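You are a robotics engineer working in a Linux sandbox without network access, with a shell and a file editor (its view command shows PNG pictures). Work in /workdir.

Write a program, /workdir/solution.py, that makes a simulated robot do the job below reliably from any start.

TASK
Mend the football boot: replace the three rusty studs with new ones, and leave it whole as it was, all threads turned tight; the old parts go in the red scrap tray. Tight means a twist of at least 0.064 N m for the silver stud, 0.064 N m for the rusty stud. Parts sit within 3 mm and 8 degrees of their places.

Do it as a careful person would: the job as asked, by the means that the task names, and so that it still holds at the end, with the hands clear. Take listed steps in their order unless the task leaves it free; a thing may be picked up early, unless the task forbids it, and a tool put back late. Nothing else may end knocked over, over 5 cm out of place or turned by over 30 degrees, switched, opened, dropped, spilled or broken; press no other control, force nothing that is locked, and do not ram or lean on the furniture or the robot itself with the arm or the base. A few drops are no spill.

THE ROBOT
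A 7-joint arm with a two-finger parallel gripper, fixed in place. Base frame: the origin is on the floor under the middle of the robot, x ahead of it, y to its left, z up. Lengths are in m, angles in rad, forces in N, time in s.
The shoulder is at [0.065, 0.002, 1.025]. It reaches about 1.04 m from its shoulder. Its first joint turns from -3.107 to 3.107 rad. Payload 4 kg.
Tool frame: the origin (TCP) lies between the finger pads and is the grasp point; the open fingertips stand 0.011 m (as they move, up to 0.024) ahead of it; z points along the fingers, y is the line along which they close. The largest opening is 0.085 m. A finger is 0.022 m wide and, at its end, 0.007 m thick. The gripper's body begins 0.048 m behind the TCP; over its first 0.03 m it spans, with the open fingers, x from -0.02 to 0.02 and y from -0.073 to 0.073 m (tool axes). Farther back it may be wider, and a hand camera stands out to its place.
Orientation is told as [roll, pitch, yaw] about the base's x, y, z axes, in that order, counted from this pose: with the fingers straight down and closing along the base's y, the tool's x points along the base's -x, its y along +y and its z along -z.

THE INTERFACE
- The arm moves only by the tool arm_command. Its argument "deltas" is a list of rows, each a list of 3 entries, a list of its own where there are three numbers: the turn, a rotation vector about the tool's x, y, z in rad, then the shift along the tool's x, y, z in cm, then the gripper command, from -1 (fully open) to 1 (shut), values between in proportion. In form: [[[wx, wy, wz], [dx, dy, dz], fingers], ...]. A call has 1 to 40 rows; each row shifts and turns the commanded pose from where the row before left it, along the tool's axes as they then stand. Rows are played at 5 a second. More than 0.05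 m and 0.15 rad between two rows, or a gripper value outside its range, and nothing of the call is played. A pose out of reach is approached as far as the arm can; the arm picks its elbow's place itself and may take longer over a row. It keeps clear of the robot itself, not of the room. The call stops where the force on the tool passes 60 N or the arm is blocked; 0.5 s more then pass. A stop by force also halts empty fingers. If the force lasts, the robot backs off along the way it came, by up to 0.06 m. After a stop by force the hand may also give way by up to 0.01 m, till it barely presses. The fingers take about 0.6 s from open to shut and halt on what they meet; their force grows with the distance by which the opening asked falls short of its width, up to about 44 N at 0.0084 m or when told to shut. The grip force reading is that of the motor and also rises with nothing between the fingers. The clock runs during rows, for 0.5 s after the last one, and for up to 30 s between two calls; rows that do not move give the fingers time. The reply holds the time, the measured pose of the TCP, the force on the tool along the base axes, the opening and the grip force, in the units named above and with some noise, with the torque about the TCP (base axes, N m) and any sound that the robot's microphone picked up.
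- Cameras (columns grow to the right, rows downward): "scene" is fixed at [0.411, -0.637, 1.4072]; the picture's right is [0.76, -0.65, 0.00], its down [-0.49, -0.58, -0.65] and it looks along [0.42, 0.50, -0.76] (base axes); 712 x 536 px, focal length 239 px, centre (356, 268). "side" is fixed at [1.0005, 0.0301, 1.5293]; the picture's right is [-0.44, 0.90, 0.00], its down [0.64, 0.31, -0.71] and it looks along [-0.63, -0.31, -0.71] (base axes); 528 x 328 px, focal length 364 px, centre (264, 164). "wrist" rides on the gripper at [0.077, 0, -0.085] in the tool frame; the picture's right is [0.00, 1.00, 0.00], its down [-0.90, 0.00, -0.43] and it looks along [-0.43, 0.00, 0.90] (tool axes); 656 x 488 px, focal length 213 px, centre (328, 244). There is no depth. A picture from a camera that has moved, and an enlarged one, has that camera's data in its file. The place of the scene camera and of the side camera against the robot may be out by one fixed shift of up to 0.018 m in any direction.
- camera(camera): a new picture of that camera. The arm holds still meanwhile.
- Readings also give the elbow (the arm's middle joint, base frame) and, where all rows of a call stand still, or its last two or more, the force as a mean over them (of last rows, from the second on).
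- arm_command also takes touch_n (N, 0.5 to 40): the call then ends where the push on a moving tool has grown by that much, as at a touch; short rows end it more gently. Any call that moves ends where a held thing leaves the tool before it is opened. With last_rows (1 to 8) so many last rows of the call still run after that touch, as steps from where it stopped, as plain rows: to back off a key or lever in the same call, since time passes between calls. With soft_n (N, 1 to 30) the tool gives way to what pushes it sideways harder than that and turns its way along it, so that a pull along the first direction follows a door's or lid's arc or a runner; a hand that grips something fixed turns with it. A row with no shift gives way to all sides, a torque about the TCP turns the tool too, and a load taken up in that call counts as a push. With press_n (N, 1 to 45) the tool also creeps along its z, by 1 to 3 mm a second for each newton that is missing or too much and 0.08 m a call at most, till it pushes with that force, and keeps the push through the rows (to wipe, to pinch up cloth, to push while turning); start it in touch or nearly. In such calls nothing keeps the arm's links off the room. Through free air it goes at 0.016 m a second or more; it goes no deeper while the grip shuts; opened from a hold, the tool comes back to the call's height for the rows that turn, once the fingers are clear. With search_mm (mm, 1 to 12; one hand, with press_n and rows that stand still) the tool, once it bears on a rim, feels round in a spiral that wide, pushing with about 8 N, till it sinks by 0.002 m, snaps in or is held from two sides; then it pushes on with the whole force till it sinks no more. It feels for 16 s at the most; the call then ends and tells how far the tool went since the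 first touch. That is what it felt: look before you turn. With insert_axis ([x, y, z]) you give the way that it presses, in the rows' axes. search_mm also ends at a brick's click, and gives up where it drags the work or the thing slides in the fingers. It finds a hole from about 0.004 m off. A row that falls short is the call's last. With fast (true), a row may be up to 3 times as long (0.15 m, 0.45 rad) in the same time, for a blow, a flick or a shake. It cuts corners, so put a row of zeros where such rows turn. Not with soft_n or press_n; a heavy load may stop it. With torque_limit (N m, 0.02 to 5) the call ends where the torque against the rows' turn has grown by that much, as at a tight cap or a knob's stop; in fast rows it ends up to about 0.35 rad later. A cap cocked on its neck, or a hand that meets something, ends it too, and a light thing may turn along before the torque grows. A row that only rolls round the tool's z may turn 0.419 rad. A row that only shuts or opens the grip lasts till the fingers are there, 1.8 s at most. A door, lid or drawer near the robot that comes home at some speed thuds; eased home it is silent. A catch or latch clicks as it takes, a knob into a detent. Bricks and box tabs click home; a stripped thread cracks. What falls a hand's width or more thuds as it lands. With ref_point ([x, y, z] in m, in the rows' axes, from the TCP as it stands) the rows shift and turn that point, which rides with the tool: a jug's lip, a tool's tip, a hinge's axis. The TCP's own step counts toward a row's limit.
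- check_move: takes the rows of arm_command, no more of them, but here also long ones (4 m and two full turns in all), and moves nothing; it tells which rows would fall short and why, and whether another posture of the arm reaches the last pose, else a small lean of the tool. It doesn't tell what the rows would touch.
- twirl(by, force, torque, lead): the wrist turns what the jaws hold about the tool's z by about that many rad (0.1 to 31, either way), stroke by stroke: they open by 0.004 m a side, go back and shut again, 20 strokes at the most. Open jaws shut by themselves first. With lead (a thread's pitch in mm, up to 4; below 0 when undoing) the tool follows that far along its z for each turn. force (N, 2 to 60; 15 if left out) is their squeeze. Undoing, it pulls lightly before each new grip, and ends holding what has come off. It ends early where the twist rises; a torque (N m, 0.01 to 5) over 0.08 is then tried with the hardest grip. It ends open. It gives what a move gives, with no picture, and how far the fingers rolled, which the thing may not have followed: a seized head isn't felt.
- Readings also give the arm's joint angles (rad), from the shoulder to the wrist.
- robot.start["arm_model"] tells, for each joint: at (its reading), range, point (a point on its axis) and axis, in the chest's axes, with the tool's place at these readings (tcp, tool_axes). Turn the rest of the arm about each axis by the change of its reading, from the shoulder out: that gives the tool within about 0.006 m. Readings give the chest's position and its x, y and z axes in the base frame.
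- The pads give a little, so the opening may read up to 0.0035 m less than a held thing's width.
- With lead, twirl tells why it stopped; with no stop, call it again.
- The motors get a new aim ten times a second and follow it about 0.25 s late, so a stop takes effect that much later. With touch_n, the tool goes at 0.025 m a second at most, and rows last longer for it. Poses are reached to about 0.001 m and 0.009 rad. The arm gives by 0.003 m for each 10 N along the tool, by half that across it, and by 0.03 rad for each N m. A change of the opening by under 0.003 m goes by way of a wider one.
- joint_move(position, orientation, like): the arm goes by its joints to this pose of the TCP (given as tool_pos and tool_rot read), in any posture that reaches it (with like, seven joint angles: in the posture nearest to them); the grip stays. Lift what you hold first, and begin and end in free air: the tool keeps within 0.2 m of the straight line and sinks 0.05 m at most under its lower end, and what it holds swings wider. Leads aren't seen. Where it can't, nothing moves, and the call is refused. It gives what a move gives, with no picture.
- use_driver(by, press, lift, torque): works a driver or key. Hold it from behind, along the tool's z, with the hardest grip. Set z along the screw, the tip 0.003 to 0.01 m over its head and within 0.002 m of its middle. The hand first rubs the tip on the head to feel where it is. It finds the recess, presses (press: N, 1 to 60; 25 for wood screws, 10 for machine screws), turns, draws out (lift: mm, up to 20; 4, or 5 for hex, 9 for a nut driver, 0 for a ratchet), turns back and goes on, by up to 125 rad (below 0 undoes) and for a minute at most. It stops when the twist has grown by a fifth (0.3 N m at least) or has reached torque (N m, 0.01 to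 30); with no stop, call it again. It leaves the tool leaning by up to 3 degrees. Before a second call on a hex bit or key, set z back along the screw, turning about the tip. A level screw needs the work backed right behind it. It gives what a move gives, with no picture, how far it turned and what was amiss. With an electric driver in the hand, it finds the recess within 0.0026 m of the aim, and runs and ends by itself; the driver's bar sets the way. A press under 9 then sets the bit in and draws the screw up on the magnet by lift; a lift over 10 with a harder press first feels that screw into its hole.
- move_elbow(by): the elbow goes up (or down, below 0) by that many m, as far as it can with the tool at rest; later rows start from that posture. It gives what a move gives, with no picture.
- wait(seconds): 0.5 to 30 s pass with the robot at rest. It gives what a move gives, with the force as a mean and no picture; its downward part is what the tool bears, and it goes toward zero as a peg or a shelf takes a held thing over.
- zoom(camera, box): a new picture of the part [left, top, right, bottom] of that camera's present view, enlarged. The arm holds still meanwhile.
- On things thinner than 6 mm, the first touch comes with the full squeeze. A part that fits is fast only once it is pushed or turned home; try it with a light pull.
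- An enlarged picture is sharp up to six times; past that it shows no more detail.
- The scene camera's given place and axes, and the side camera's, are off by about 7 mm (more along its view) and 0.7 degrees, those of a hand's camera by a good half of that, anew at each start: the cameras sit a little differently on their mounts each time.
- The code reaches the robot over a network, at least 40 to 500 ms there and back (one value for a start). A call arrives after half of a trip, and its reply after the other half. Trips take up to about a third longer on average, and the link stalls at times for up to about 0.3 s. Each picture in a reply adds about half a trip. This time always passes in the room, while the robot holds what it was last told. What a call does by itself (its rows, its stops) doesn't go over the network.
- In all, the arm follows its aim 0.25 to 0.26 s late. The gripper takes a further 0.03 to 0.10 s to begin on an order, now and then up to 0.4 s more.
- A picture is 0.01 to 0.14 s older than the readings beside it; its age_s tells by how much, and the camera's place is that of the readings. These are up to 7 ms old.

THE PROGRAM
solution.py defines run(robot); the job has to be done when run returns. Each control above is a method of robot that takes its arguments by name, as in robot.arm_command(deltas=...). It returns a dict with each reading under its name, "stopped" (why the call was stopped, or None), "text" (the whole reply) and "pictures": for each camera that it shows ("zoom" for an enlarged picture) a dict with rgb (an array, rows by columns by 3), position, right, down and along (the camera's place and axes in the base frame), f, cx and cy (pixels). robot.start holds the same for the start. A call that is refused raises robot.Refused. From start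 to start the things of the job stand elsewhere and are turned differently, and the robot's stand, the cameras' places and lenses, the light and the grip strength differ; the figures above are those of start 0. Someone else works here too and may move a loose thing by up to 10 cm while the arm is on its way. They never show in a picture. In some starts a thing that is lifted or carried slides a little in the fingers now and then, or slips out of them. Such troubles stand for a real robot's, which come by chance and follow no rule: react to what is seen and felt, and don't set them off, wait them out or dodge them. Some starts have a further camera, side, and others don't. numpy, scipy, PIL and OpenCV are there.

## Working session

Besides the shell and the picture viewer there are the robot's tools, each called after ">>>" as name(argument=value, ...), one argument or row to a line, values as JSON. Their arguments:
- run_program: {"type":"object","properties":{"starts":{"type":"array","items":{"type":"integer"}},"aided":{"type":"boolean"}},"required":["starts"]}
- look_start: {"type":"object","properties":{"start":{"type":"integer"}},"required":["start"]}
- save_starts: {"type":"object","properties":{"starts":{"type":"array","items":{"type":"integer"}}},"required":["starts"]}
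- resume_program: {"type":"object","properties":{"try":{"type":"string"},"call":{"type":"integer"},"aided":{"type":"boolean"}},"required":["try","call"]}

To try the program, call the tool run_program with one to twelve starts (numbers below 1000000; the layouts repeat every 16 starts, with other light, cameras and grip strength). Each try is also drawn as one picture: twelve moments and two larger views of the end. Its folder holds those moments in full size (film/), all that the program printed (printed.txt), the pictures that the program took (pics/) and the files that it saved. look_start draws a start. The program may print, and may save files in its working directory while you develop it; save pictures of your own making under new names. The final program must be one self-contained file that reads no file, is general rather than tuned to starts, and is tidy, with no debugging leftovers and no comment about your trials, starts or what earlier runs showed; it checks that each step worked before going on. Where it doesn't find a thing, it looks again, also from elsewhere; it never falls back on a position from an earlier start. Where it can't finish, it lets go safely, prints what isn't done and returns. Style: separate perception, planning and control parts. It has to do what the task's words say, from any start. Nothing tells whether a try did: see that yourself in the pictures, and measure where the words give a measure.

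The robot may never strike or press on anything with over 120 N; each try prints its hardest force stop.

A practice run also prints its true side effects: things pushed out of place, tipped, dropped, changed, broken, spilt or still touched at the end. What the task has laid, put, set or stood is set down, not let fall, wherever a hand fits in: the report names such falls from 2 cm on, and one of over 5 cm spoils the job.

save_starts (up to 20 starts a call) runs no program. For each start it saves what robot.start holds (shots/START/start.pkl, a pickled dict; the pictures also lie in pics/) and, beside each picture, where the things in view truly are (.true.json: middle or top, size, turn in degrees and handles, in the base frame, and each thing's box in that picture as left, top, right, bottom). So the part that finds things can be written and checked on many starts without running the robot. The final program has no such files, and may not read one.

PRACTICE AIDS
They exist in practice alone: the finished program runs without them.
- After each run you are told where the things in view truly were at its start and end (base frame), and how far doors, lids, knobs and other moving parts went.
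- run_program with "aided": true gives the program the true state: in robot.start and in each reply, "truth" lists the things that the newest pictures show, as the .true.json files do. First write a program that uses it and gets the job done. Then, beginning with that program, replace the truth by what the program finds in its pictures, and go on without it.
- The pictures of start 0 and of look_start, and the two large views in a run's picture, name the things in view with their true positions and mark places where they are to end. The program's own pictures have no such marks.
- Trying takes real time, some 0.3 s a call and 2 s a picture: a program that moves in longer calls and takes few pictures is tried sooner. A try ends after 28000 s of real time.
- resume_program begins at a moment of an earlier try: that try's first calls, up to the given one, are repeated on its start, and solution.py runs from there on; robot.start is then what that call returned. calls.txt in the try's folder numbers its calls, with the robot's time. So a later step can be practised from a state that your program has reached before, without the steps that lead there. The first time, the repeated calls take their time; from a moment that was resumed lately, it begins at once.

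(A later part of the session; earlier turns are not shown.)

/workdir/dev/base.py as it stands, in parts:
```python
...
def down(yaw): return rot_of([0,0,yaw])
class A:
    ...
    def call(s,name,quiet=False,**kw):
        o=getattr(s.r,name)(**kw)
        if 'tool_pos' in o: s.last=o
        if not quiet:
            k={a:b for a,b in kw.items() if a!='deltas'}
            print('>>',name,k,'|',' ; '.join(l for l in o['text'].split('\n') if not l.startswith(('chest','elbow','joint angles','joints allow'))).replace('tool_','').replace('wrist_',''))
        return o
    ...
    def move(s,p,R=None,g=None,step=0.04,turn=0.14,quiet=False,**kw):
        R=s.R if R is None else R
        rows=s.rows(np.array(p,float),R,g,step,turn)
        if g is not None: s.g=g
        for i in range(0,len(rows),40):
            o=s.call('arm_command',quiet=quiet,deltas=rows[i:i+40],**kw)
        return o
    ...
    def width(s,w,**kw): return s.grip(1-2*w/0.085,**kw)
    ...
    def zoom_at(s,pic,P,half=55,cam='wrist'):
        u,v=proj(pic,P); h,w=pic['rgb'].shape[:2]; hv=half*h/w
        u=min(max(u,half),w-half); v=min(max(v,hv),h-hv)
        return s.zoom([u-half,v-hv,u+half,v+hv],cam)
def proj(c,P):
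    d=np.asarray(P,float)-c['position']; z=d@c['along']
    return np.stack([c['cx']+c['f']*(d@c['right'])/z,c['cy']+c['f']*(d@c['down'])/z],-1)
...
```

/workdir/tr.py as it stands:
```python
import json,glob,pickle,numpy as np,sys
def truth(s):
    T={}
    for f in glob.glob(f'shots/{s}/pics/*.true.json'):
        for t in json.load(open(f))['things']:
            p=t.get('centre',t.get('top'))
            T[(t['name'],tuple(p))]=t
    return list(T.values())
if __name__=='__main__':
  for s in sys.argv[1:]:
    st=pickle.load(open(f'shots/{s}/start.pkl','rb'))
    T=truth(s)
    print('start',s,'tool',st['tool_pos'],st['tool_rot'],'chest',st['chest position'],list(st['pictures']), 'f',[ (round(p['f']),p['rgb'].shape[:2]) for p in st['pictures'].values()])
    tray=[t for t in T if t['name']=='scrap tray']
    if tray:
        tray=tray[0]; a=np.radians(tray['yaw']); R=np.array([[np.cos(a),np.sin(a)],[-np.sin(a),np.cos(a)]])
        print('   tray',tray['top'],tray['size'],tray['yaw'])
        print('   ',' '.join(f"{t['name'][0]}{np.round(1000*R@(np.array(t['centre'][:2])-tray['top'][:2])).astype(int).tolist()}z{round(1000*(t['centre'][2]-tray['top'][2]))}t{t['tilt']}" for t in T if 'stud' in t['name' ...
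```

View /workdir/v/a.png

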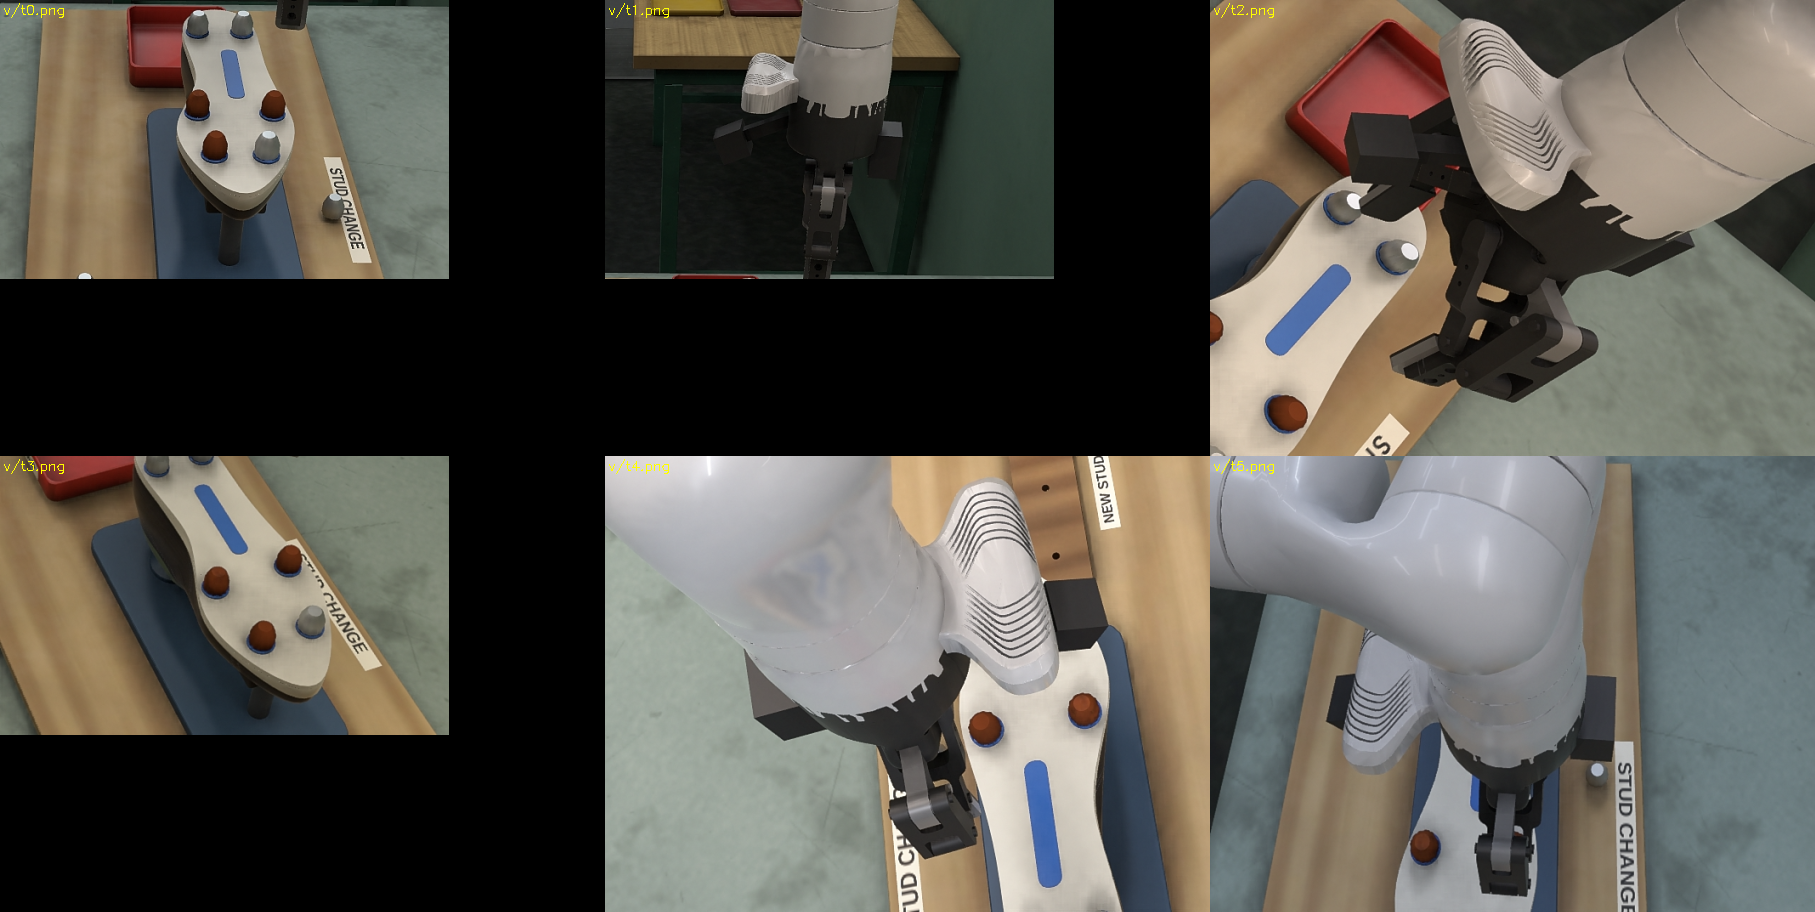

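```bash
cd /workdir; cat > dev/e9.py <<'E'
def run(robot):
    a=A(robot); rec=[]
    q=a.last['joint angles']
    pc=robot.start['pictures']['scene']
    P=np.array([0.45,-0.3,1.05]); az=math.atan2(P[1],P[0]-0.06)
    try:
        o=a.call('joint_move',position=P.tolist(),orientation=[0,0,az+math.pi],like=[az,0.5,0,1.2,0,1.4,0]); print(o['joint angles'])
    except robot.Refused as e: print('refused',e)
    d=P+[0,0,0.1]-pc['position']; y=math.atan2(d[1],d[0])
    def wrap(x): return (x+math.pi)%(2*math.pi)-math.pi
    for k,(yy,w) in enumerate(((y+math.pi/2,0.03),(y,0.03),(y,0.085))):
        sp=wrap(yy-az-math.pi)
        if abs(sp)>math.pi/2: sp=wrap(sp+math.pi)
        a.move(P,down(az+math.pi+sp),g=1-2*w/0.085); a.width(w); print(a.last['joint angles'])
        rec.append(dict(pic=a.zoom_at(pc,a.p+[0,0,0.09],half=100,cam='scene'),p=a.p,R=a.R))
    pickle.dump(rec,open('rec.pkl','wb'))
    open('log.txt','w').write('x')
E
cat dev/base.py dev/e9.py > solution.py; python3 - <<'E'
import pickle,numpy as np
for s in range(32):
    st=pickle.load(open(f'shots/{s}/start.pkl','rb')); c=st['pictures']['scene']; print(s,np.round(c['position'],2).tolist(),round(c['f']),end=' | ')
E
```

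```text
0 [0.41, -0.64, 1.41] 239 | 1 [0.05, 0.63, 1.41] 290 | 2 [0.22, 0.63, 1.41] 346 | 3 [0.39, -0.49, 1.4] 283 | 4 [0.41, 0.48, 1.41] 310 | 5 [0.22, -0.5, 1.4] 239 | 6 [0.23, 0.49, 1.56] 298 | 7 [0.41, 0.48, 1.58] 307 | 8 [0.05, 0.63, 1.41] 354 | 9 [0.22, 0.48, 1.57] 310 | 10 [0.41, -0.64, 1.57] 244 | 11 [0.41, 0.63, 1.42] 354 | 12 [0.41, -0.64, 1.41] 249 | 13 [0.22, -0.64, 1.56] 275 | 14 [0.23, 0.63, 1.57] 304 | 15 [0.06, 0.64, 1.57] 363 | 16 [0.4, -0.64, 1.56] 272 | 17 [0.22, -0.64, 1.56] 347 | 18 [0.39, 0.49, 1.56] 312 | 19 [0.39, -0.49, 1.4] 252 | 20 [0.41, 0.63, 1.58] 322 | 21 [0.39, -0.49, 1.4] 337 | 22 [0.22, 0.64, 1.56] 297 | 23 [0.06, 0.63, 1.58] 318 | 24 [0.4, 0.63, 1.41] 332 | 25 [0.06, 0.63, 1.41] 332 | 26 [0.39, -0.64, 1.41] 295 | 27 [0.4, -0.64, 1.56] 274 | 28 [0.4, -0.49, 1.4] 304 | 29 [0.41, -0.64, 1.4] 256 | 30 [0.24, 0.48, 1.42] 285 | 31 [0.41, -0.49, 1.41] 253 | 
```

```bash
cd /workdir; python3 - <<'E'
s=open('dev/e9.py').read()
s=s.replace("P=np.array([0.45,-0.3,1.05])","P=np.array([0.5,0.0,1.08])")
s=s.replace("a.move(P,down(az+math.pi+sp),g=1-2*w/0.085)","el=math.atan2(-d[2],np.hypot(d[0],d[1])); L=Rot.from_rotvec(el*np.array([-math.sin(y),math.cos(y),0])).as_matrix()\n        a.move(P,L@down(az+math.pi+sp),g=1-2*w/0.085,quiet=True)").replace("a.width(w);","a.width(w,quiet=True);").replace("a.call('joint_move',","a.call('joint_move',quiet=True,")
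open('dev/e9.py','w').write(s)
E
cat dev/base.py dev/e9.py > solution.py
```

```text
(no output)
```

>>> run_program(
  starts=[8,0],
)

```text
start 8: the program ran to its end; ended at 16 s after 10 calls; force stops 0; side effects: none; picture: runs/012_start8/film.png
truly, at the start (base frame, m): silver stud middle [0.356, -0.347, 0.766], turned 166.0 degrees; silver stud middle [0.462, -0.288, 0.766], turned 2.0 degrees; silver stud middle [0.349, -0.586, 0.766], turned 159.0 degrees; silver stud middle [0.439, -0.472, 0.887], turned -135.0 degrees; silver stud middle [0.544, -0.312, 0.887], turned -135.0 degrees; silver stud middle [0.572, -0.34, 0.887], turned -135.0 degrees; rusty stud middle [0.445, -0.397, 0.887], turned -135.0 degrees; rusty stud middle [0.488, -0.44, 0.887], turned -135.0 degrees; rusty stud middle [0.411, -0.443, 0.887], turned -135.0 degrees; scrap tray top [0.658, -0.198, 0.758], turned -135.0 degrees; red scrap tray middle [0.658, -0.198, 0.768], turned -135.0 degrees; football boot middle [0.491, -0.392, 0.817], turned -135.0 degrees
truly, at the end (base frame, m): silver stud middle [0.356, -0.347, 0.766], turned 166.0 degrees; silver stud middle [0.462, -0.288, 0.766], turned 2.0 degrees; silver stud middle [0.349, -0.586, 0.766], turned 159.0 degrees; silver stud middle [0.439, -0.472, 0.887], turned -135.0 degrees; silver stud middle [0.544, -0.312, 0.887], turned -135.0 degrees; silver stud middle [0.572, -0.34, 0.887], turned -135.0 degrees; rusty stud middle [0.445, -0.397, 0.887], turned -135.0 degrees; rusty stud middle [0.488, -0.44, 0.887], turned -135.0 degrees; rusty stud middle [0.411, -0.443, 0.887], turned -135.0 degrees; scrap tray top [0.658, -0.198, 0.758], turned -135.0 degrees; red scrap tray middle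 [0.658, -0.198, 0.768], turned -135.0 degrees
[0.009, 0.309, 0.014, 1.377, -0.002, 1.457, 0.003]
[-0.22, 0.456, -0.112, 1.206, -0.171, 1.677, 0.731]
[-0.014, 0.452, 0.215, 1.206, -0.281, 1.709, -0.737]
[-0.021, 0.452, 0.215, 1.213, -0.284, 1.705, -0.728]

start 0: the program ran to its end; ended at 17 s after 10 calls; force stops 0; side effects: none; picture: runs/012_start0/film.png
truly, at the start (base frame, m): silver stud middle [0.374, -0.445, 0.766], turned 108.0 degrees; silver stud middle [0.619, -0.475, 0.766], turned -112.0 degrees; silver stud middle [0.416, -0.664, 0.766], turned 81.0 degrees; silver stud middle [0.474, -0.507, 0.887], turned -135.0 degrees; silver stud middle [0.579, -0.347, 0.887], turned -135.0 degrees; silver stud middle [0.607, -0.375, 0.887], turned -135.0 degrees; rusty stud middle [0.48, -0.432, 0.887], turned -135.0 degrees; rusty stud middle [0.523, -0.475, 0.887], turned -135.0 degrees; rusty stud middle [0.446, -0.479, 0.887], turned -135.0 degrees; scrap tray top [0.693, -0.233, 0.758], turned -135.0 degrees
truly, at the end (base frame, m): silver stud middle [0.374, -0.445, 0.766], turned 108.0 degrees; silver stud middle [0.619, -0.475, 0.766], turned -112.0 degrees; silver stud middle [0.416, -0.664, 0.766], turned 81.0 degrees; silver stud middle [0.474, -0.507, 0.887], turned -135.0 degrees; silver stud middle [0.579, -0.347, 0.887], turned -135.0 degrees; silver stud middle [0.607, -0.375, 0.887], turned -135.0 degrees; rusty stud middle [0.48, -0.432, 0.887], turned -135.0 degrees; rusty stud middle [0.523, -0.475, 0.887], turned -135.0 degrees; rusty stud middle [0.446, -0.479, 0.887], turned -135.0 degrees; scrap tray top [0.693, -0.233, 0.758], turned -135.0 degrees; red scrap tray middle [0.693, -0.233, 0.768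], turned -135.0 degrees
[0.01, 0.309, 0.014, 1.377, 0.0, 1.456, 0.003]
[0.248, 0.372, 0.054, 1.337, 0.291, 1.548, -0.356]
[0.066, 0.387, -0.236, 1.332, 0.398, 1.578, 1.108]
[0.065, 0.387, -0.237, 1.332, 0.396, 1.58, 1.119]
```

```bash
cd /workdir; python3 - <<'E'
import pickle,cv2,numpy as np,sys
exec(open('dev/base.py').read())
rec=pickle.load(open('runs/012_start8/rec.pkl','rb')); ims=[]
for k,r in enumerate(rec):
    ax=0 if k==0 else 1
    g=np.mgrid[-0.26:0.04:0.0005,-0.12:0.12:0.0005]
    Q=np.zeros(g.shape[1:]+(3,)); Q[...,2]=g[0]; Q[...,ax]=g[1]
    uv=proj(r['pic'],Q@r['R'].T+r['p']).astype(np.float32)
    im=cv2.remap(r['pic']['rgb'][...,::-1].copy(),uv[...,0],uv[...,1],cv2.INTER_CUBIC)
    im=(255*(im/255.)**0.55).astype(np.uint8)
    for z in range(-240,40,20): cv2.line(im,(0,(z+260)*2),(480,(z+260)*2),(0,200,200),1); cv2.putText(im,str(z),(0,(z+260)*2-2),0,0.4,(0,255,255))
    for x in range(-100,120,20): cv2.line(im,((x+120)*2,0),((x+120)*2,600),(0,200,200),1); cv2.putText(im,str(x),((x+120)*2,595),0,0.35,(0,255,255))
    ims.append(im)
cv2.imwrite('v/a.png',np.hstack(ims))
E
```

```text
(no output)
```

View /workdir/v/a.png

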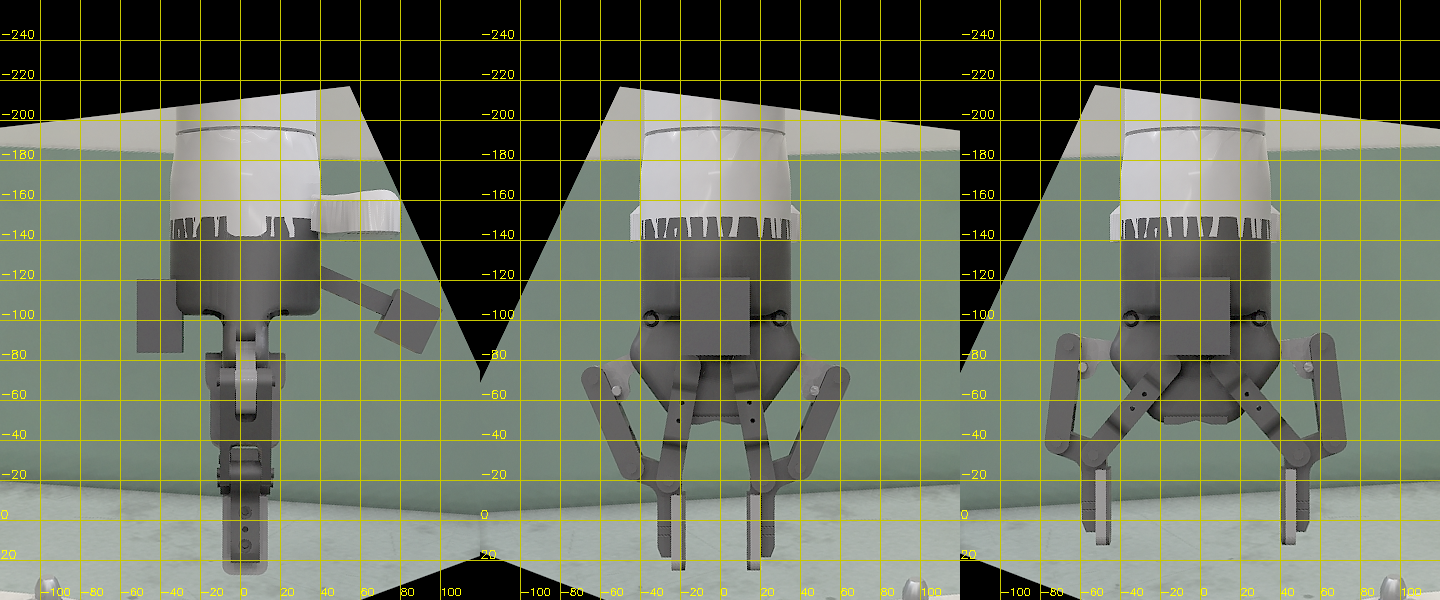

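```bash
cd /workdir
mkdir -p parts; cat > parts/00_head.py <<'E'
"""Replace the three rusty studs of a football boot with new ones.

The file has four parts: models of the things, perception, planning and control.
The job itself, at the end, strings them together.  Units are m, rad, N and N m.
"""
import math
from dataclasses import dataclass, replace

import cv2
import numpy as np
from scipy import ndimage
from scipy.optimize import least_squares
from scipy.spatial.transform import Rotation

MM = 0.001
UP = np.array([0.0, 0.0, 1.0])


def unit(v):
    return np.asarray(v, float) / np.linalg.norm(v)


def wrap(angle):
    return (angle + math.pi) % math.tau - math.pi


def level(azimuth):
    """The horizontal unit vector that points along an azimuth."""
    return np.array([math.cos(azimuth), math.sin(azimuth), 0.0])


def turn(vector):
    """The rotation matrix of a rotation vector."""
    return Rotation.from_rotvec(vector).as_matrix()


def turn_vector(matrix):
    return Rotation.from_matrix(matrix).as_rotvec()


def frame_about(axis):
    """A rotation matrix whose third column is the given axis."""
    x = unit(np.cross([0.0, 1.0, 0.0] if abs(axis[2]) > 0.7 else UP, axis))
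    return np.column_stack([x, np.cross(axis, x), axis])


def lathe(profile, count=36):
    """Points on the solid that a profile of (height, radius) pairs sweeps about z."""
    a = np.arange(count) * math.tau / count
    return np.vstack([np.column_stack([r * np.cos(a), r * np.sin(a), np.full(count, z)])
                      for z, r in profile])
E
cat > parts/20_view.py <<'E'


# ======================================================================================
# Perception: pictures and outlines
# ======================================================================================

class View:
    """A picture with its camera.  `mount` is the camera's mounting error in its own
    axes: three shifts and a rotation vector."""

    def __init__(self, picture, mount=np.zeros(6)):
        self.picture = picture
        self.rgb = np.asarray(picture["rgb"], np.float32)
        self.f = picture["f"]
        self.centre = np.array([picture["cx"], picture["cy"]]) - 0.5
        self.set_mount(mount)

    def set_mount(self, mount):
        axes = np.array([self.picture[k] for k in ("right", "down", "along")], float)
        self.position = np.asarray(self.picture["position"], float) + mount[:3] @ axes
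        self.axes = turn(mount[3:]) @ axes

    def depth(self, points):
        return (points - self.position) @ self.axes[2]

    def project(self, points):
        c = (points - self.position) @ self.axes.T
        return self.centre + self.f * c[..., :2] / np.maximum(c[..., 2:], 1e-3)

    def ray(self, pixels):
        xy = (np.asarray(pixels, float) - self.centre) / self.f
        return np.concatenate([xy, np.ones_like(xy[..., :1])], axis=-1) @ self.axes

    def on_level(self, pixels, z):
        """Where the rays through these pixels meet the horizontal plane at z."""
        ray = self.ray(pixels)
        return self.position + ray * ((z - self.position[2]) / ray[..., 2:])

    def scale(self, point):
        """Pixels per metre at a point."""
        return self.f / max(self.depth(point), 1e-3)

    def holds(self, pixels, border=2):
        height, width = self.rgb.shape[:2]
        u, v = pixels[..., 0], pixels[..., 1]
        return (u >= border) & (u < width - border) & (v >= border) & (v < height - border)


def sample(image, pixels):
    """Interpolated values of an image at an array of (column, row) places."""
    flat = np.asarray(pixels, np.float32).reshape(-1, 2)
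    rows = -(-len(flat) // 1024)
    grid = np.resize(flat, (rows, 1024, 2))
    values = cv2.remap(image, grid, None, cv2.INTER_LINEAR, borderMode=cv2.BORDER_REPLICATE)
    return values.reshape(rows * 1024, -1)[:len(flat)].reshape(pixels.shape[:-1] + image.shape[2:])


def blur(image, sigma):
    return cv2.GaussianBlur(image, (0, 0), sigma)


def hull_indices(pixels):
    return cv2.convexHull(pixels.astype(np.float32), returnPoints=False).ravel()


def outline(view, points, spacing):
    """The outline of a convex solid in a view: points on the solid about `spacing`
    apart, and the outward normals there in the picture."""
    pixels = view.project(points)
    ring = hull_indices(pixels)
    ring = np.append(ring, ring[0])
    steps = np.diff(pixels[ring], axis=0)
    lengths = np.linalg.norm(steps, axis=1) + 1e-9
    run = np.concatenate([[0.0], np.cumsum(lengths)])
    count = max(8, int(run[-1] / (spacing * view.scale(points.mean(axis=0)))))
    at = (np.arange(count) + 0.5) * run[-1] / count
    k = np.searchsorted(run, at) - 1
    share = ((at - run[k]) / lengths[k])[:, None]
    on_solid = points[ring[k]] * (1 - share) + points[ring[k + 1]] * share
    return on_solid, steps[k][:, ::-1] * [1, -1] / lengths[k, None]


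def covered(view, points, pixels, margin=0.0):
    """Which pixels lie within the outline of a convex solid, widened by `margin` pixels."""
    corners = view.project(points)
    corners = corners[hull_indices(corners)]
    steps = np.roll(corners, -1, axis=0) - corners
    normals = steps[:, ::-1] * [1, -1] / (np.linalg.norm(steps, axis=1, keepdims=True) + 1e-9)
    return (pixels @ normals.T - (corners * normals).sum(axis=1)).max(axis=-1) < margin


def find_edges(image, pixels, normals, reach, signed=False):
    """Search along each normal, `reach` pixels either way, for the strongest edge.
    With `signed`, only edges that get brighter outward count.
    Returns the edges' places and strengths."""
    offsets = np.arange(-reach - 1.0, reach + 1.01, 0.5)
    profile = sample(image, pixels[:, None] + offsets[:, None] * normals[:, None])
    slope = profile[:, 2:] - profile[:, :-2]
    if not signed:
        slope = np.linalg.norm(slope, axis=2)
    offsets = offsets[1:-1]
    best = 1 + np.argmax((slope * (1 - 0.3 * (offsets / reach) ** 2))[:, 1:-1], axis=1)
    before, peak, after = (slope[np.arange(len(best)), best + i] for i in (-1, 0, 1))
    shift = np.clip(0.5 * (before - after) / np.minimum(before - 2 * peak + after, -1e-6), -1, 1)
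    return pixels + (offsets[best] + 0.5 * shift)[:, None] * normals, peak
E
cat > dev/geo.py <<'E'
import pickle,sys
for f in ('00_head','20_view'): exec(open(f'parts/{f}.py').read())
def stadium(cx,L,r,z,cy=0):
    a=np.linspace(-np.pi/2,np.pi/2,13); h=np.c_[L/2-r+r*np.cos(a),r*np.sin(a)]
    p=np.vstack([h,-h])+[cx,cy]; return np.c_[p,np.full(len(p),z)]
G0=dict(sx=-29,sL=78,sr=7,sz=-2,sy=0, rr=11,rz=-2.,rt=10.3, r0=9.4,z1=9.5,r1=9.4,z2=14,r2=7.8,z3=18,r3=5.5)
S0=np.array([(-94,-20),(-94,20),(36,-30),(36,31),(93.5,-21),(93.5,19)],float)
def model(G,S):
    out=[('stripe',stadium(G['sx'],G['sL'],G['sr'],G['sz'],G['sy'])*MM)]
    for k,s in enumerate(S):
        out.append(('ring',(lathe([(G['rz'],G['rr']),(-0.6,G['rr']),(0,G['rt'])])+np.r_[s,0])*MM))
        out.append(('stud%d'%k,(lathe([(0,G['r0']),(G['z1'],G['r1']),(G['z2'],G['r2']),(G['z3'],G['r3'])])+np.r_[s,0])*MM))
    return out
data=[]
for s in (5,6,13,10):
    rec=pickle.load(open(f'runs/011_start{s}/rec.pkl','rb'))
    V=[View(r['pic']) for r in rec if r['tag'] in('cal','low')]
    b=[t for r in rec for t in r['truth'] if t['name']=='football boot'][0]
    data.append((s,V,np.r_[b['centre'][:2],0.881,np.radians(b['yaw'])]))
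if __name__=='__main__':
  for s,V,pose in data[:2]:
    ims=[]
    for v in V[:5:2]:
        im=np.ascontiguousarray(v.picture['rgb'][...,::-1]).copy()
        for n,pts in model(G0,S0):
            w=pts@turn([0,0,pose[3]]).T+pose[:3]
            P,N=outline(v,w,0.002)
            for p,n in zip(v.project(P),N): cv2.line(im,tuple(np.round(p).astype(int)),tuple(np.round(p+2*n).astype(int)),(0,255,0))
        ims.append(im)
    cv2.imwrite(f'v/g{s}.png',np.hstack(ims))
  cv2.imwrite('v/a.png',np.vstack([cv2.imread('v/g5.png'),cv2.imread('v/g6.png')]))
E
python3 dev/geo.py
```

```text
(no output)
```

View /workdir/v/a.png

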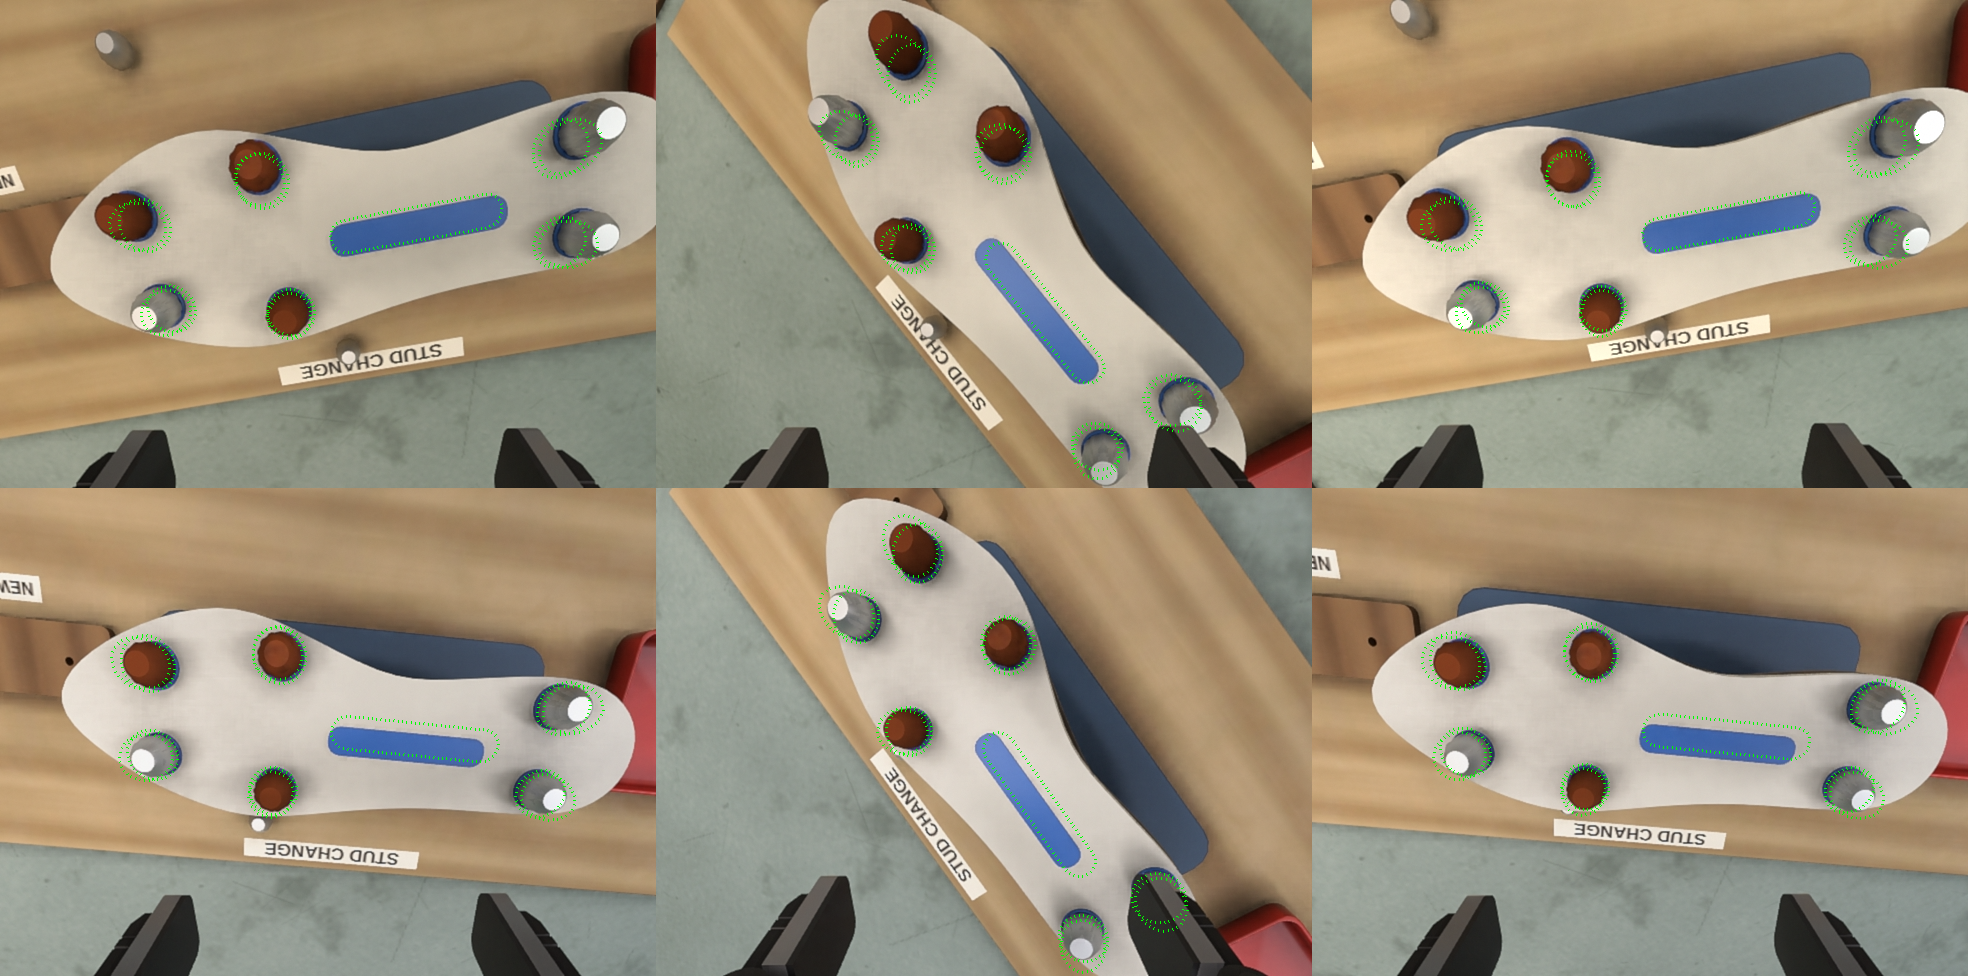

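```bash
cd /workdir; cat > dev/geo2.py <<'E'
exec(open('dev/geo.py').read().split("if __name__")[0])
def stripe_pose(v,L=0.072):
    im=blur(v.rgb,0.8); bl=(im[...,2]-im[...,0])/(im[...,2]+im[...,0]+20)
    lab,n=ndimage.label(bl>0.2); best=None
    for k in range(1,n+1):
        m=lab==k
        if m.sum()<500: continue
        ring=ndimage.binary_dilation(m,iterations=5)&~ndimage.binary_dilation(m,iterations=3)
        w=np.percentile(im[ring].min(1),10)
        if best is None or w>best[0]: best=(w,m)
    ys,xs=np.nonzero(best[1]); P=v.on_level(np.c_[xs,ys],0.879)[:,:2]
    c=P.mean(0); u=np.linalg.svd(P-c,full_matrices=False)[2][0]; t=(P-c)@u
    k=L/(t.max()-t.min()); c=np.r_[c+u*(t.max()+t.min())/2,0.879]
    return v.position+(c-v.position)*k, math.atan2(u[1],u[0])
def place(pts,pose): return pts@turn([0,0,pose[3]]).T+pose[:3]
def measure(v,pose,G,S,reach):
    M=model(G,S); g=blur(v.rgb[...,:2].mean(2),0.8); out=[]
    for i,(n,pts) in enumerate(M):
        w=place(pts,pose); P,N=outline(v,w,0.0015); px=v.project(P); ok=v.holds(px,4)
        if n=='ring': ok&=~covered(v,place(M[i+1][1],pose),px,1.0)
        if n.startswith('stud'):
            ok&=~covered(v,place(M[i-1][1],pose),px,1.0)
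            if int(n[4]) not in (2,3,4): continue
        e,st=find_edges(g,px,N,reach*v.scale(pose[:3]),True); ok&=st>6
        ok&=sample(g,e+3*N)>0.6*np.percentile(g,95)
        # barycentric weights on model vertices
        loc=(P-pose[:3])@turn([0,0,pose[3]])
        out.append((i,loc[ok],e[ok],N[ok]))
    return out
def res(v,pose,meas,disp=None):
    return np.concatenate([((v.project(place(l if disp is None else disp(i,l),pose))-e)*N).sum(1) for i,l,e,N in meas])
G=dict(G0,sL=72,sx=-26,sr=6.5); S=S0.copy()
state=[]
for s,V,pose in data:
    M=[]
    for v in V:
        c,h=stripe_pose(v)
        if abs(wrap(h-pose[3]))>1.5: h+=math.pi
        p=np.r_[c-level(h)*G['sx']*MM+[0,0,0.002],h]
        for reach in (0.006,0.004,0.002):
            m=measure(v,p,G,S,reach); p=least_squares(lambda x:res(v,x,m),p,loss='soft_l1',x_scale=0.001).x
        M.append(measure(v,p,G,S,0.002))
    def f(x):
        for v in V: v.set_mount(x[4:])
        return np.concatenate([res(v,x[:4],m) for v,m in zip(V,M)]+[x[4:7]/0.01,x[7:]/0.01])
    x=least_squares(f,np.r_[pose,np.zeros(6)],loss='soft_l1',x_scale=0.001).x; f(x); state.append(x)
keys=['sx','sy','sL','sr','sz','rr','r0','z2','r2','z3','r3']
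for it in range(5):
    MM_=[[measure(v,x[:4],G,S,0.002 if it<2 else 0.0012) for v in V] for (s,V,_),x in zip(data,state)]
    def mk(y):
        d=dict(zip(keys,y[:len(keys)]*MM)); dS=y[len(keys):].reshape(6,2)*MM
        def disp(i,l):
            l=l.copy()
            if i==0:
                t=l[:,0]-G['sx']*MM; tc=np.clip(t,-(G['sL']/2-G['sr'])*MM,(G['sL']/2-G['sr'])*MM)
                rad=np.c_[t-tc,l[:,1]-G['sy']*MM]; rad/=np.linalg.norm(rad,axis=1,keepdims=True)
                l[:,:2]+=rad*d['sr']; l[:,0]+=tc/((G['sL']/2-G['sr'])*MM)*(d['sL']/2-d['sr'])+d['sx']; l[:,1]+=d['sy']; l[:,2]+=d['sz']; return l
            k=(i-1)//2; rad=l[:,:2]-S[k]*MM; rad/=np.linalg.norm(rad,axis=1,keepdims=True)
            if i%2==1: l[:,:2]+=rad*d['rr']
            else:
                zs=np.array([0,G['z1'],G['z2'],G['z3']])*MM; z=l[:,2].copy()
                l[:,:2]+=rad*np.interp(z,zs,[d['r0'],d['r0'],d['r2'],d['r3']])[:,None]; l[:,2]+=np.interp(z,zs,[0,0,0,d['z3']])
            l[:,:2]+=dS[k]; return l
        return disp
    def f(X):
        y=X[40:]; disp=mk(y); r=[]
        for j,((s,V,p0),M) in enumerate(zip(data,MM_)):
            x=X[10*j:10*j+10]*MM
            for v in V: v.set_mount(x[4:])
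            r+=[res(v,x[:4],m,disp) for v,m in zip(V,M)]+[x[4:7]/0.01,x[7:]/0.01,(x[:4]-p0)/[0.0005,0.0005,0.0005,0.003]]
        return np.concatenate(r+[y*0.3])
    r=least_squares(f,np.r_[np.concatenate(state)/MM,np.zeros(len(keys)+12)],loss='soft_l1',f_scale=0.5,max_nfev=15); X=r.x; rr=f(X)
    state=[X[10*j:10*j+10]*MM for j in range(4)]
    for k,d in zip(keys,X[40:]): G[k]=round(G[k]+d,2)
    G['r1']=G['r0']; G['rt']=G['rr']-0.7; S=S+X[40+len(keys):].reshape(6,2)
    print('median res',np.median(abs(rr)).round(3))
print({k:float(v) for k,v in G.items()},S.round(1).tolist())
for x,(s,V,p0) in zip(state,data): print(s,np.round((x[:4]-p0)*1000,1),np.round(x[4:]*1000,1))
pickle.dump((G,S,state),open('dev/geo.pkl','wb'))
# ortho picture
ims=[]
for j,k,z in ((1,0,-0.002),(1,5,-0.117)):
    v=data[j][1][k]; g=np.mgrid[0.09:-0.09:-0.00025,-0.17:0.17:0.00025]; Q=np.stack([g[1],g[0],0*g[0]+z],-1)
    im=sample(v.rgb,v.project(place(Q,state[j][:4])))[...,::-1].astype(np.uint8).copy()
    for x in range(-160,170,20): cv2.line(im,((x+170)*4,0),((x+170)*4,720),(0,200,0),1); cv2.putText(im,str(x),((x+170)*4,12),0,0.4,(0,0,255))
    for y in range(-80,90,20): cv2.line(im,(0,(90-y)*4),(1360,(90-y)*4),(0,200,0),1); cv2.putText(im,str(y),(0,(90-y)*4),0,0.4,(0,0,255))
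    ims.append(im)
cv2.imwrite('v/a.png',ims[0])
E
time python3 dev/geo2.py
```

```text
median res 0.22
median res 0.176
median res 0.159
median res 0.162
median res 0.161
{'sx': -26.54, 'sL': 77.68, 'sr': 7.05, 'sz': -2.41, 'sy': 5.02, 'rr': 10.42, 'rz': -2.0, 'rt': 9.72, 'r0': 9.18, 'z1': 9.5, 'r1': 9.18, 'z2': 14.0, 'r2': 7.62, 'z3': 15.83, 'r3': 6.91} [[-94.0, -20.0], [-94.1, 20.0], [36.1, -30.0], [36.1, 31.0], [93.2, -21.0], [93.1, 19.0]]
5 [ 0.5 -0.5  0.  -1. ] [-0.1 -0.1 12.9  6.7  2.9 -4.9]
6 [-0.3 -0.7  1.   1.3] [-0.6  2.7 -7.8 -2.4  0.2 -3.9]
13 [-0.4  0.2 -0.2 -0.5] [ 2.1  3.6  6.5 -0.9  1.7  4.4]
10 [ 0.5 -0.1 -1.  -0.3] [-0.3  1.8  3.1  5.5 -2.5  4.1]
real	2m10.578s
user	2m13.312s
sys	0m0.916s
```

View /workdir/v/a.png

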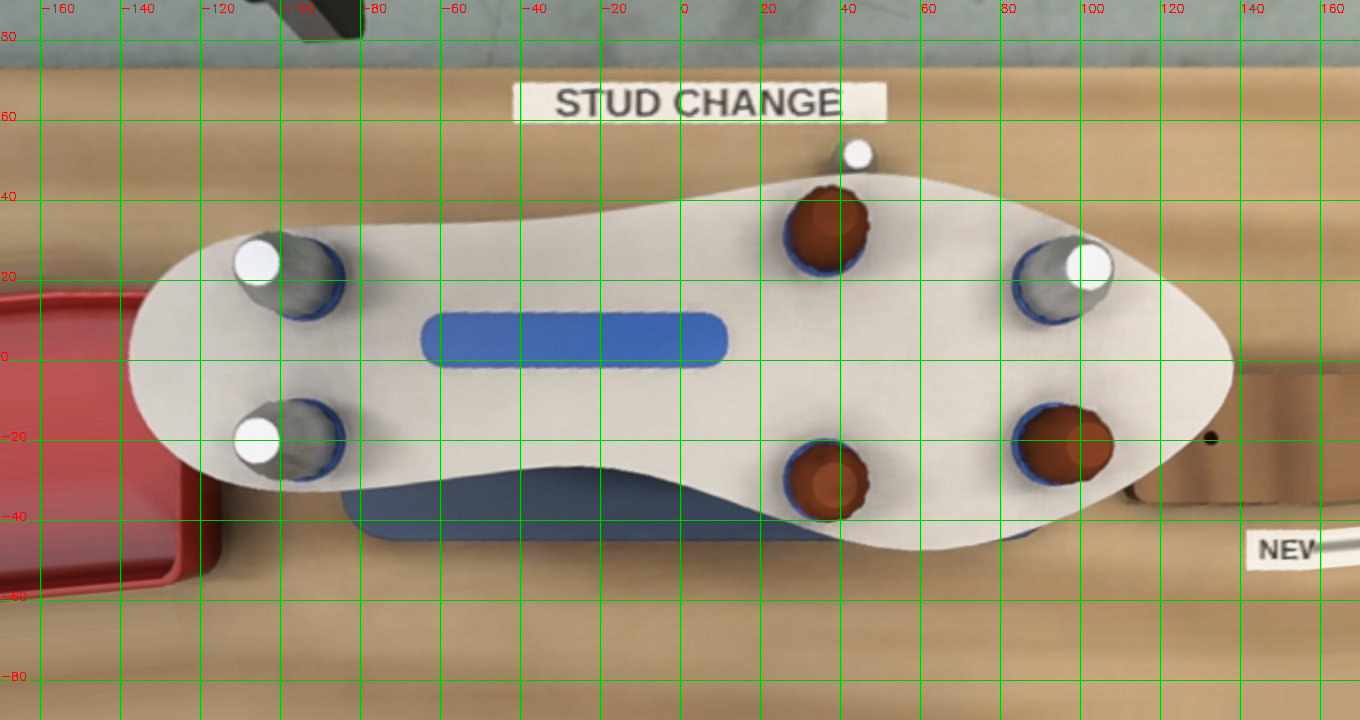

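```bash
cd /workdir; cat > dev/geo3.py <<'E'
import pickle,json
for f in ('00_head','20_view'): exec(open(f'parts/{f}.py').read())
G,S,state=pickle.load(open('dev/geo.pkl','rb'))
def load(path,mount):
    p=json.load(open(path+'.json')); p['rgb']=cv2.imread(path+'.png')[...,::-1]; return View(p,mount)
v=load('runs/003_start5/pics/021_zoom',state[0][4:])
c=np.array([0.132,-0.704,0.7495]); u=level(math.radians(46))
best=None
ax=v.axes[0]*1.0; 
a=v.on_level(np.array([[215.,272],[450,243]]),0.7495); u=unit(a[1]-a[0]); c=a[0]; print(a,math.degrees(math.atan2(u[1],u[0])))
d=unit(v.position-c); w=unit(np.cross(d,u))
g=np.mgrid[-0.013:0.013:0.00005,-0.004:0.028:0.00005]; Q=c+g[1][...,None]*u+g[0][...,None]*w
im=sample(v.rgb,v.project(Q))[...,::-1]; im=(255*(im/255)**0.7).astype(np.uint8).copy()
for x in range(-4,28,2): cv2.line(im,((x+4)*20,0),((x+4)*20,520),(0,200,0),1); cv2.putText(im,str(x),((x+4)*20,12),0,0.4,(0,0,255))
for y in range(-12,13,2): cv2.line(im,(0,(y+13)*20),(640,(y+13)*20),(0,200,0),1); cv2.putText(im,str(y),(0,(y+13)*20),0,0.4,(0,0,255))
st=pickle.load(open('shots/15/start.pkl','rb')); v=View(st['pictures']['scene'])
from tr import truth
b=[t for t in truth(15) if t['name']=='football boot'][0]; c=np.r_[b['centre'][:2],0.881]; u=level(math.radians(b['yaw']))
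g=np.mgrid[0.04:-0.168:-0.0004,-0.17:0.17:0.0004]; Q=c+g[1][...,None]*u+g[0][...,None]*UP
i2=sample(v.rgb,v.project(Q))[...,::-1]; i2=(255*(i2/255)**0.6).astype(np.uint8).copy()[:520]
for x in range(-160,170,20): cv2.line(i2,(int((x+170)*2.5),0),(int((x+170)*2.5),520),(0,200,0),1); cv2.putText(i2,str(x),(int((x+170)*2.5),12),0,0.4,(0,0,255))
for y in range(-160,40,20): cv2.line(i2,(0,int((40-y)*2.5)),(900,int((40-y)*2.5)),(0,200,0),1); cv2.putText(i2,str(y),(0,int((40-y)*2.5)),0,0.4,(0,0,255))
cv2.imwrite('v/a.png',np.hstack([im[:520],i2]))
E
PYTHONPATH=. python3 dev/geo3.py
```

```text
Traceback (most recent call last):
  File "/workdir/dev/geo3.py", line 2, in <module>
    for f in ('00_head','20_view'): exec(open(f'parts/{f}.py').read())
                                    ~~~~^^^^^^^^^^^^^^^^^^^^^^^^^^^^^^
  File "<string>", line 9, in <module>
ModuleNotFoundError: No module named 'cv2'
```

View /workdir/v/a.png

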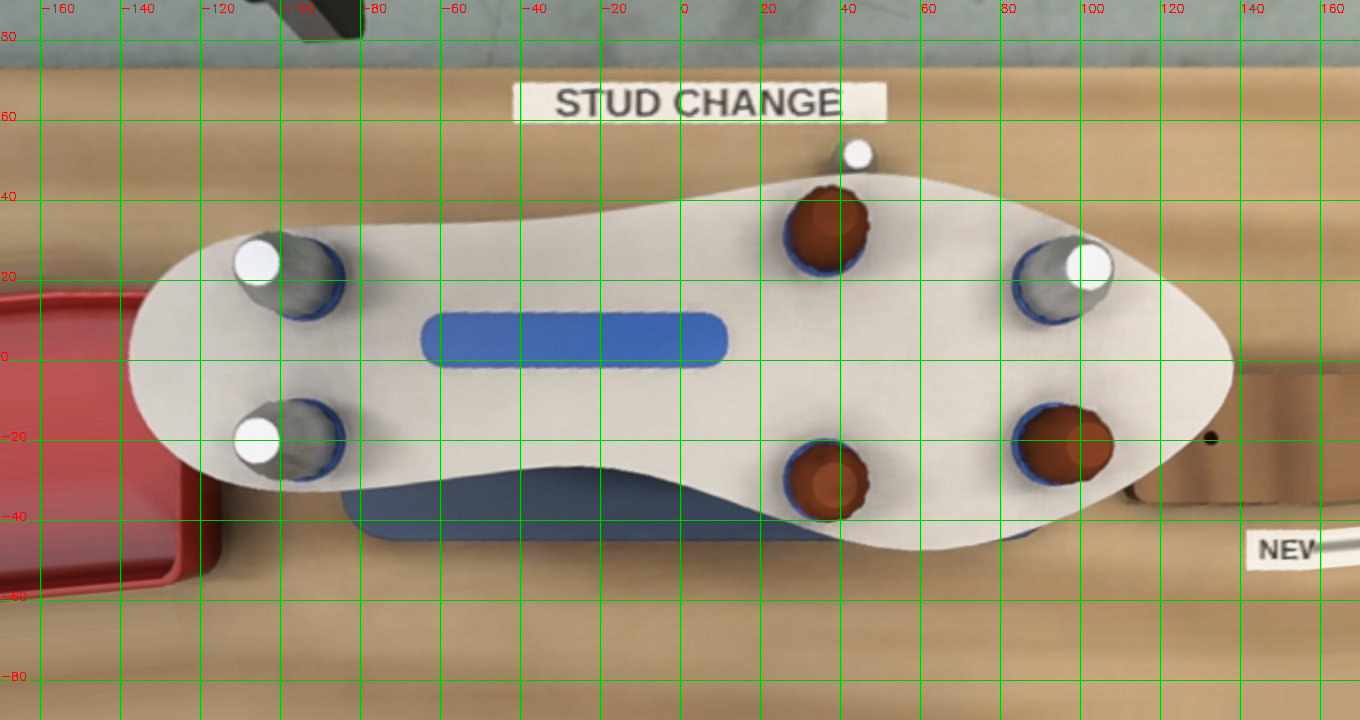

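```bash
cd /workdir; rm v/a.png; sed -i '1i import sys; sys.path.insert(0,".")' dev/geo3.py; python3 dev/geo3.py
```

```text
[[ 0.12364197 -0.71261081  0.7495    ]
 [ 0.14087934 -0.69607736  0.7495    ]] 43.80590895569826
```

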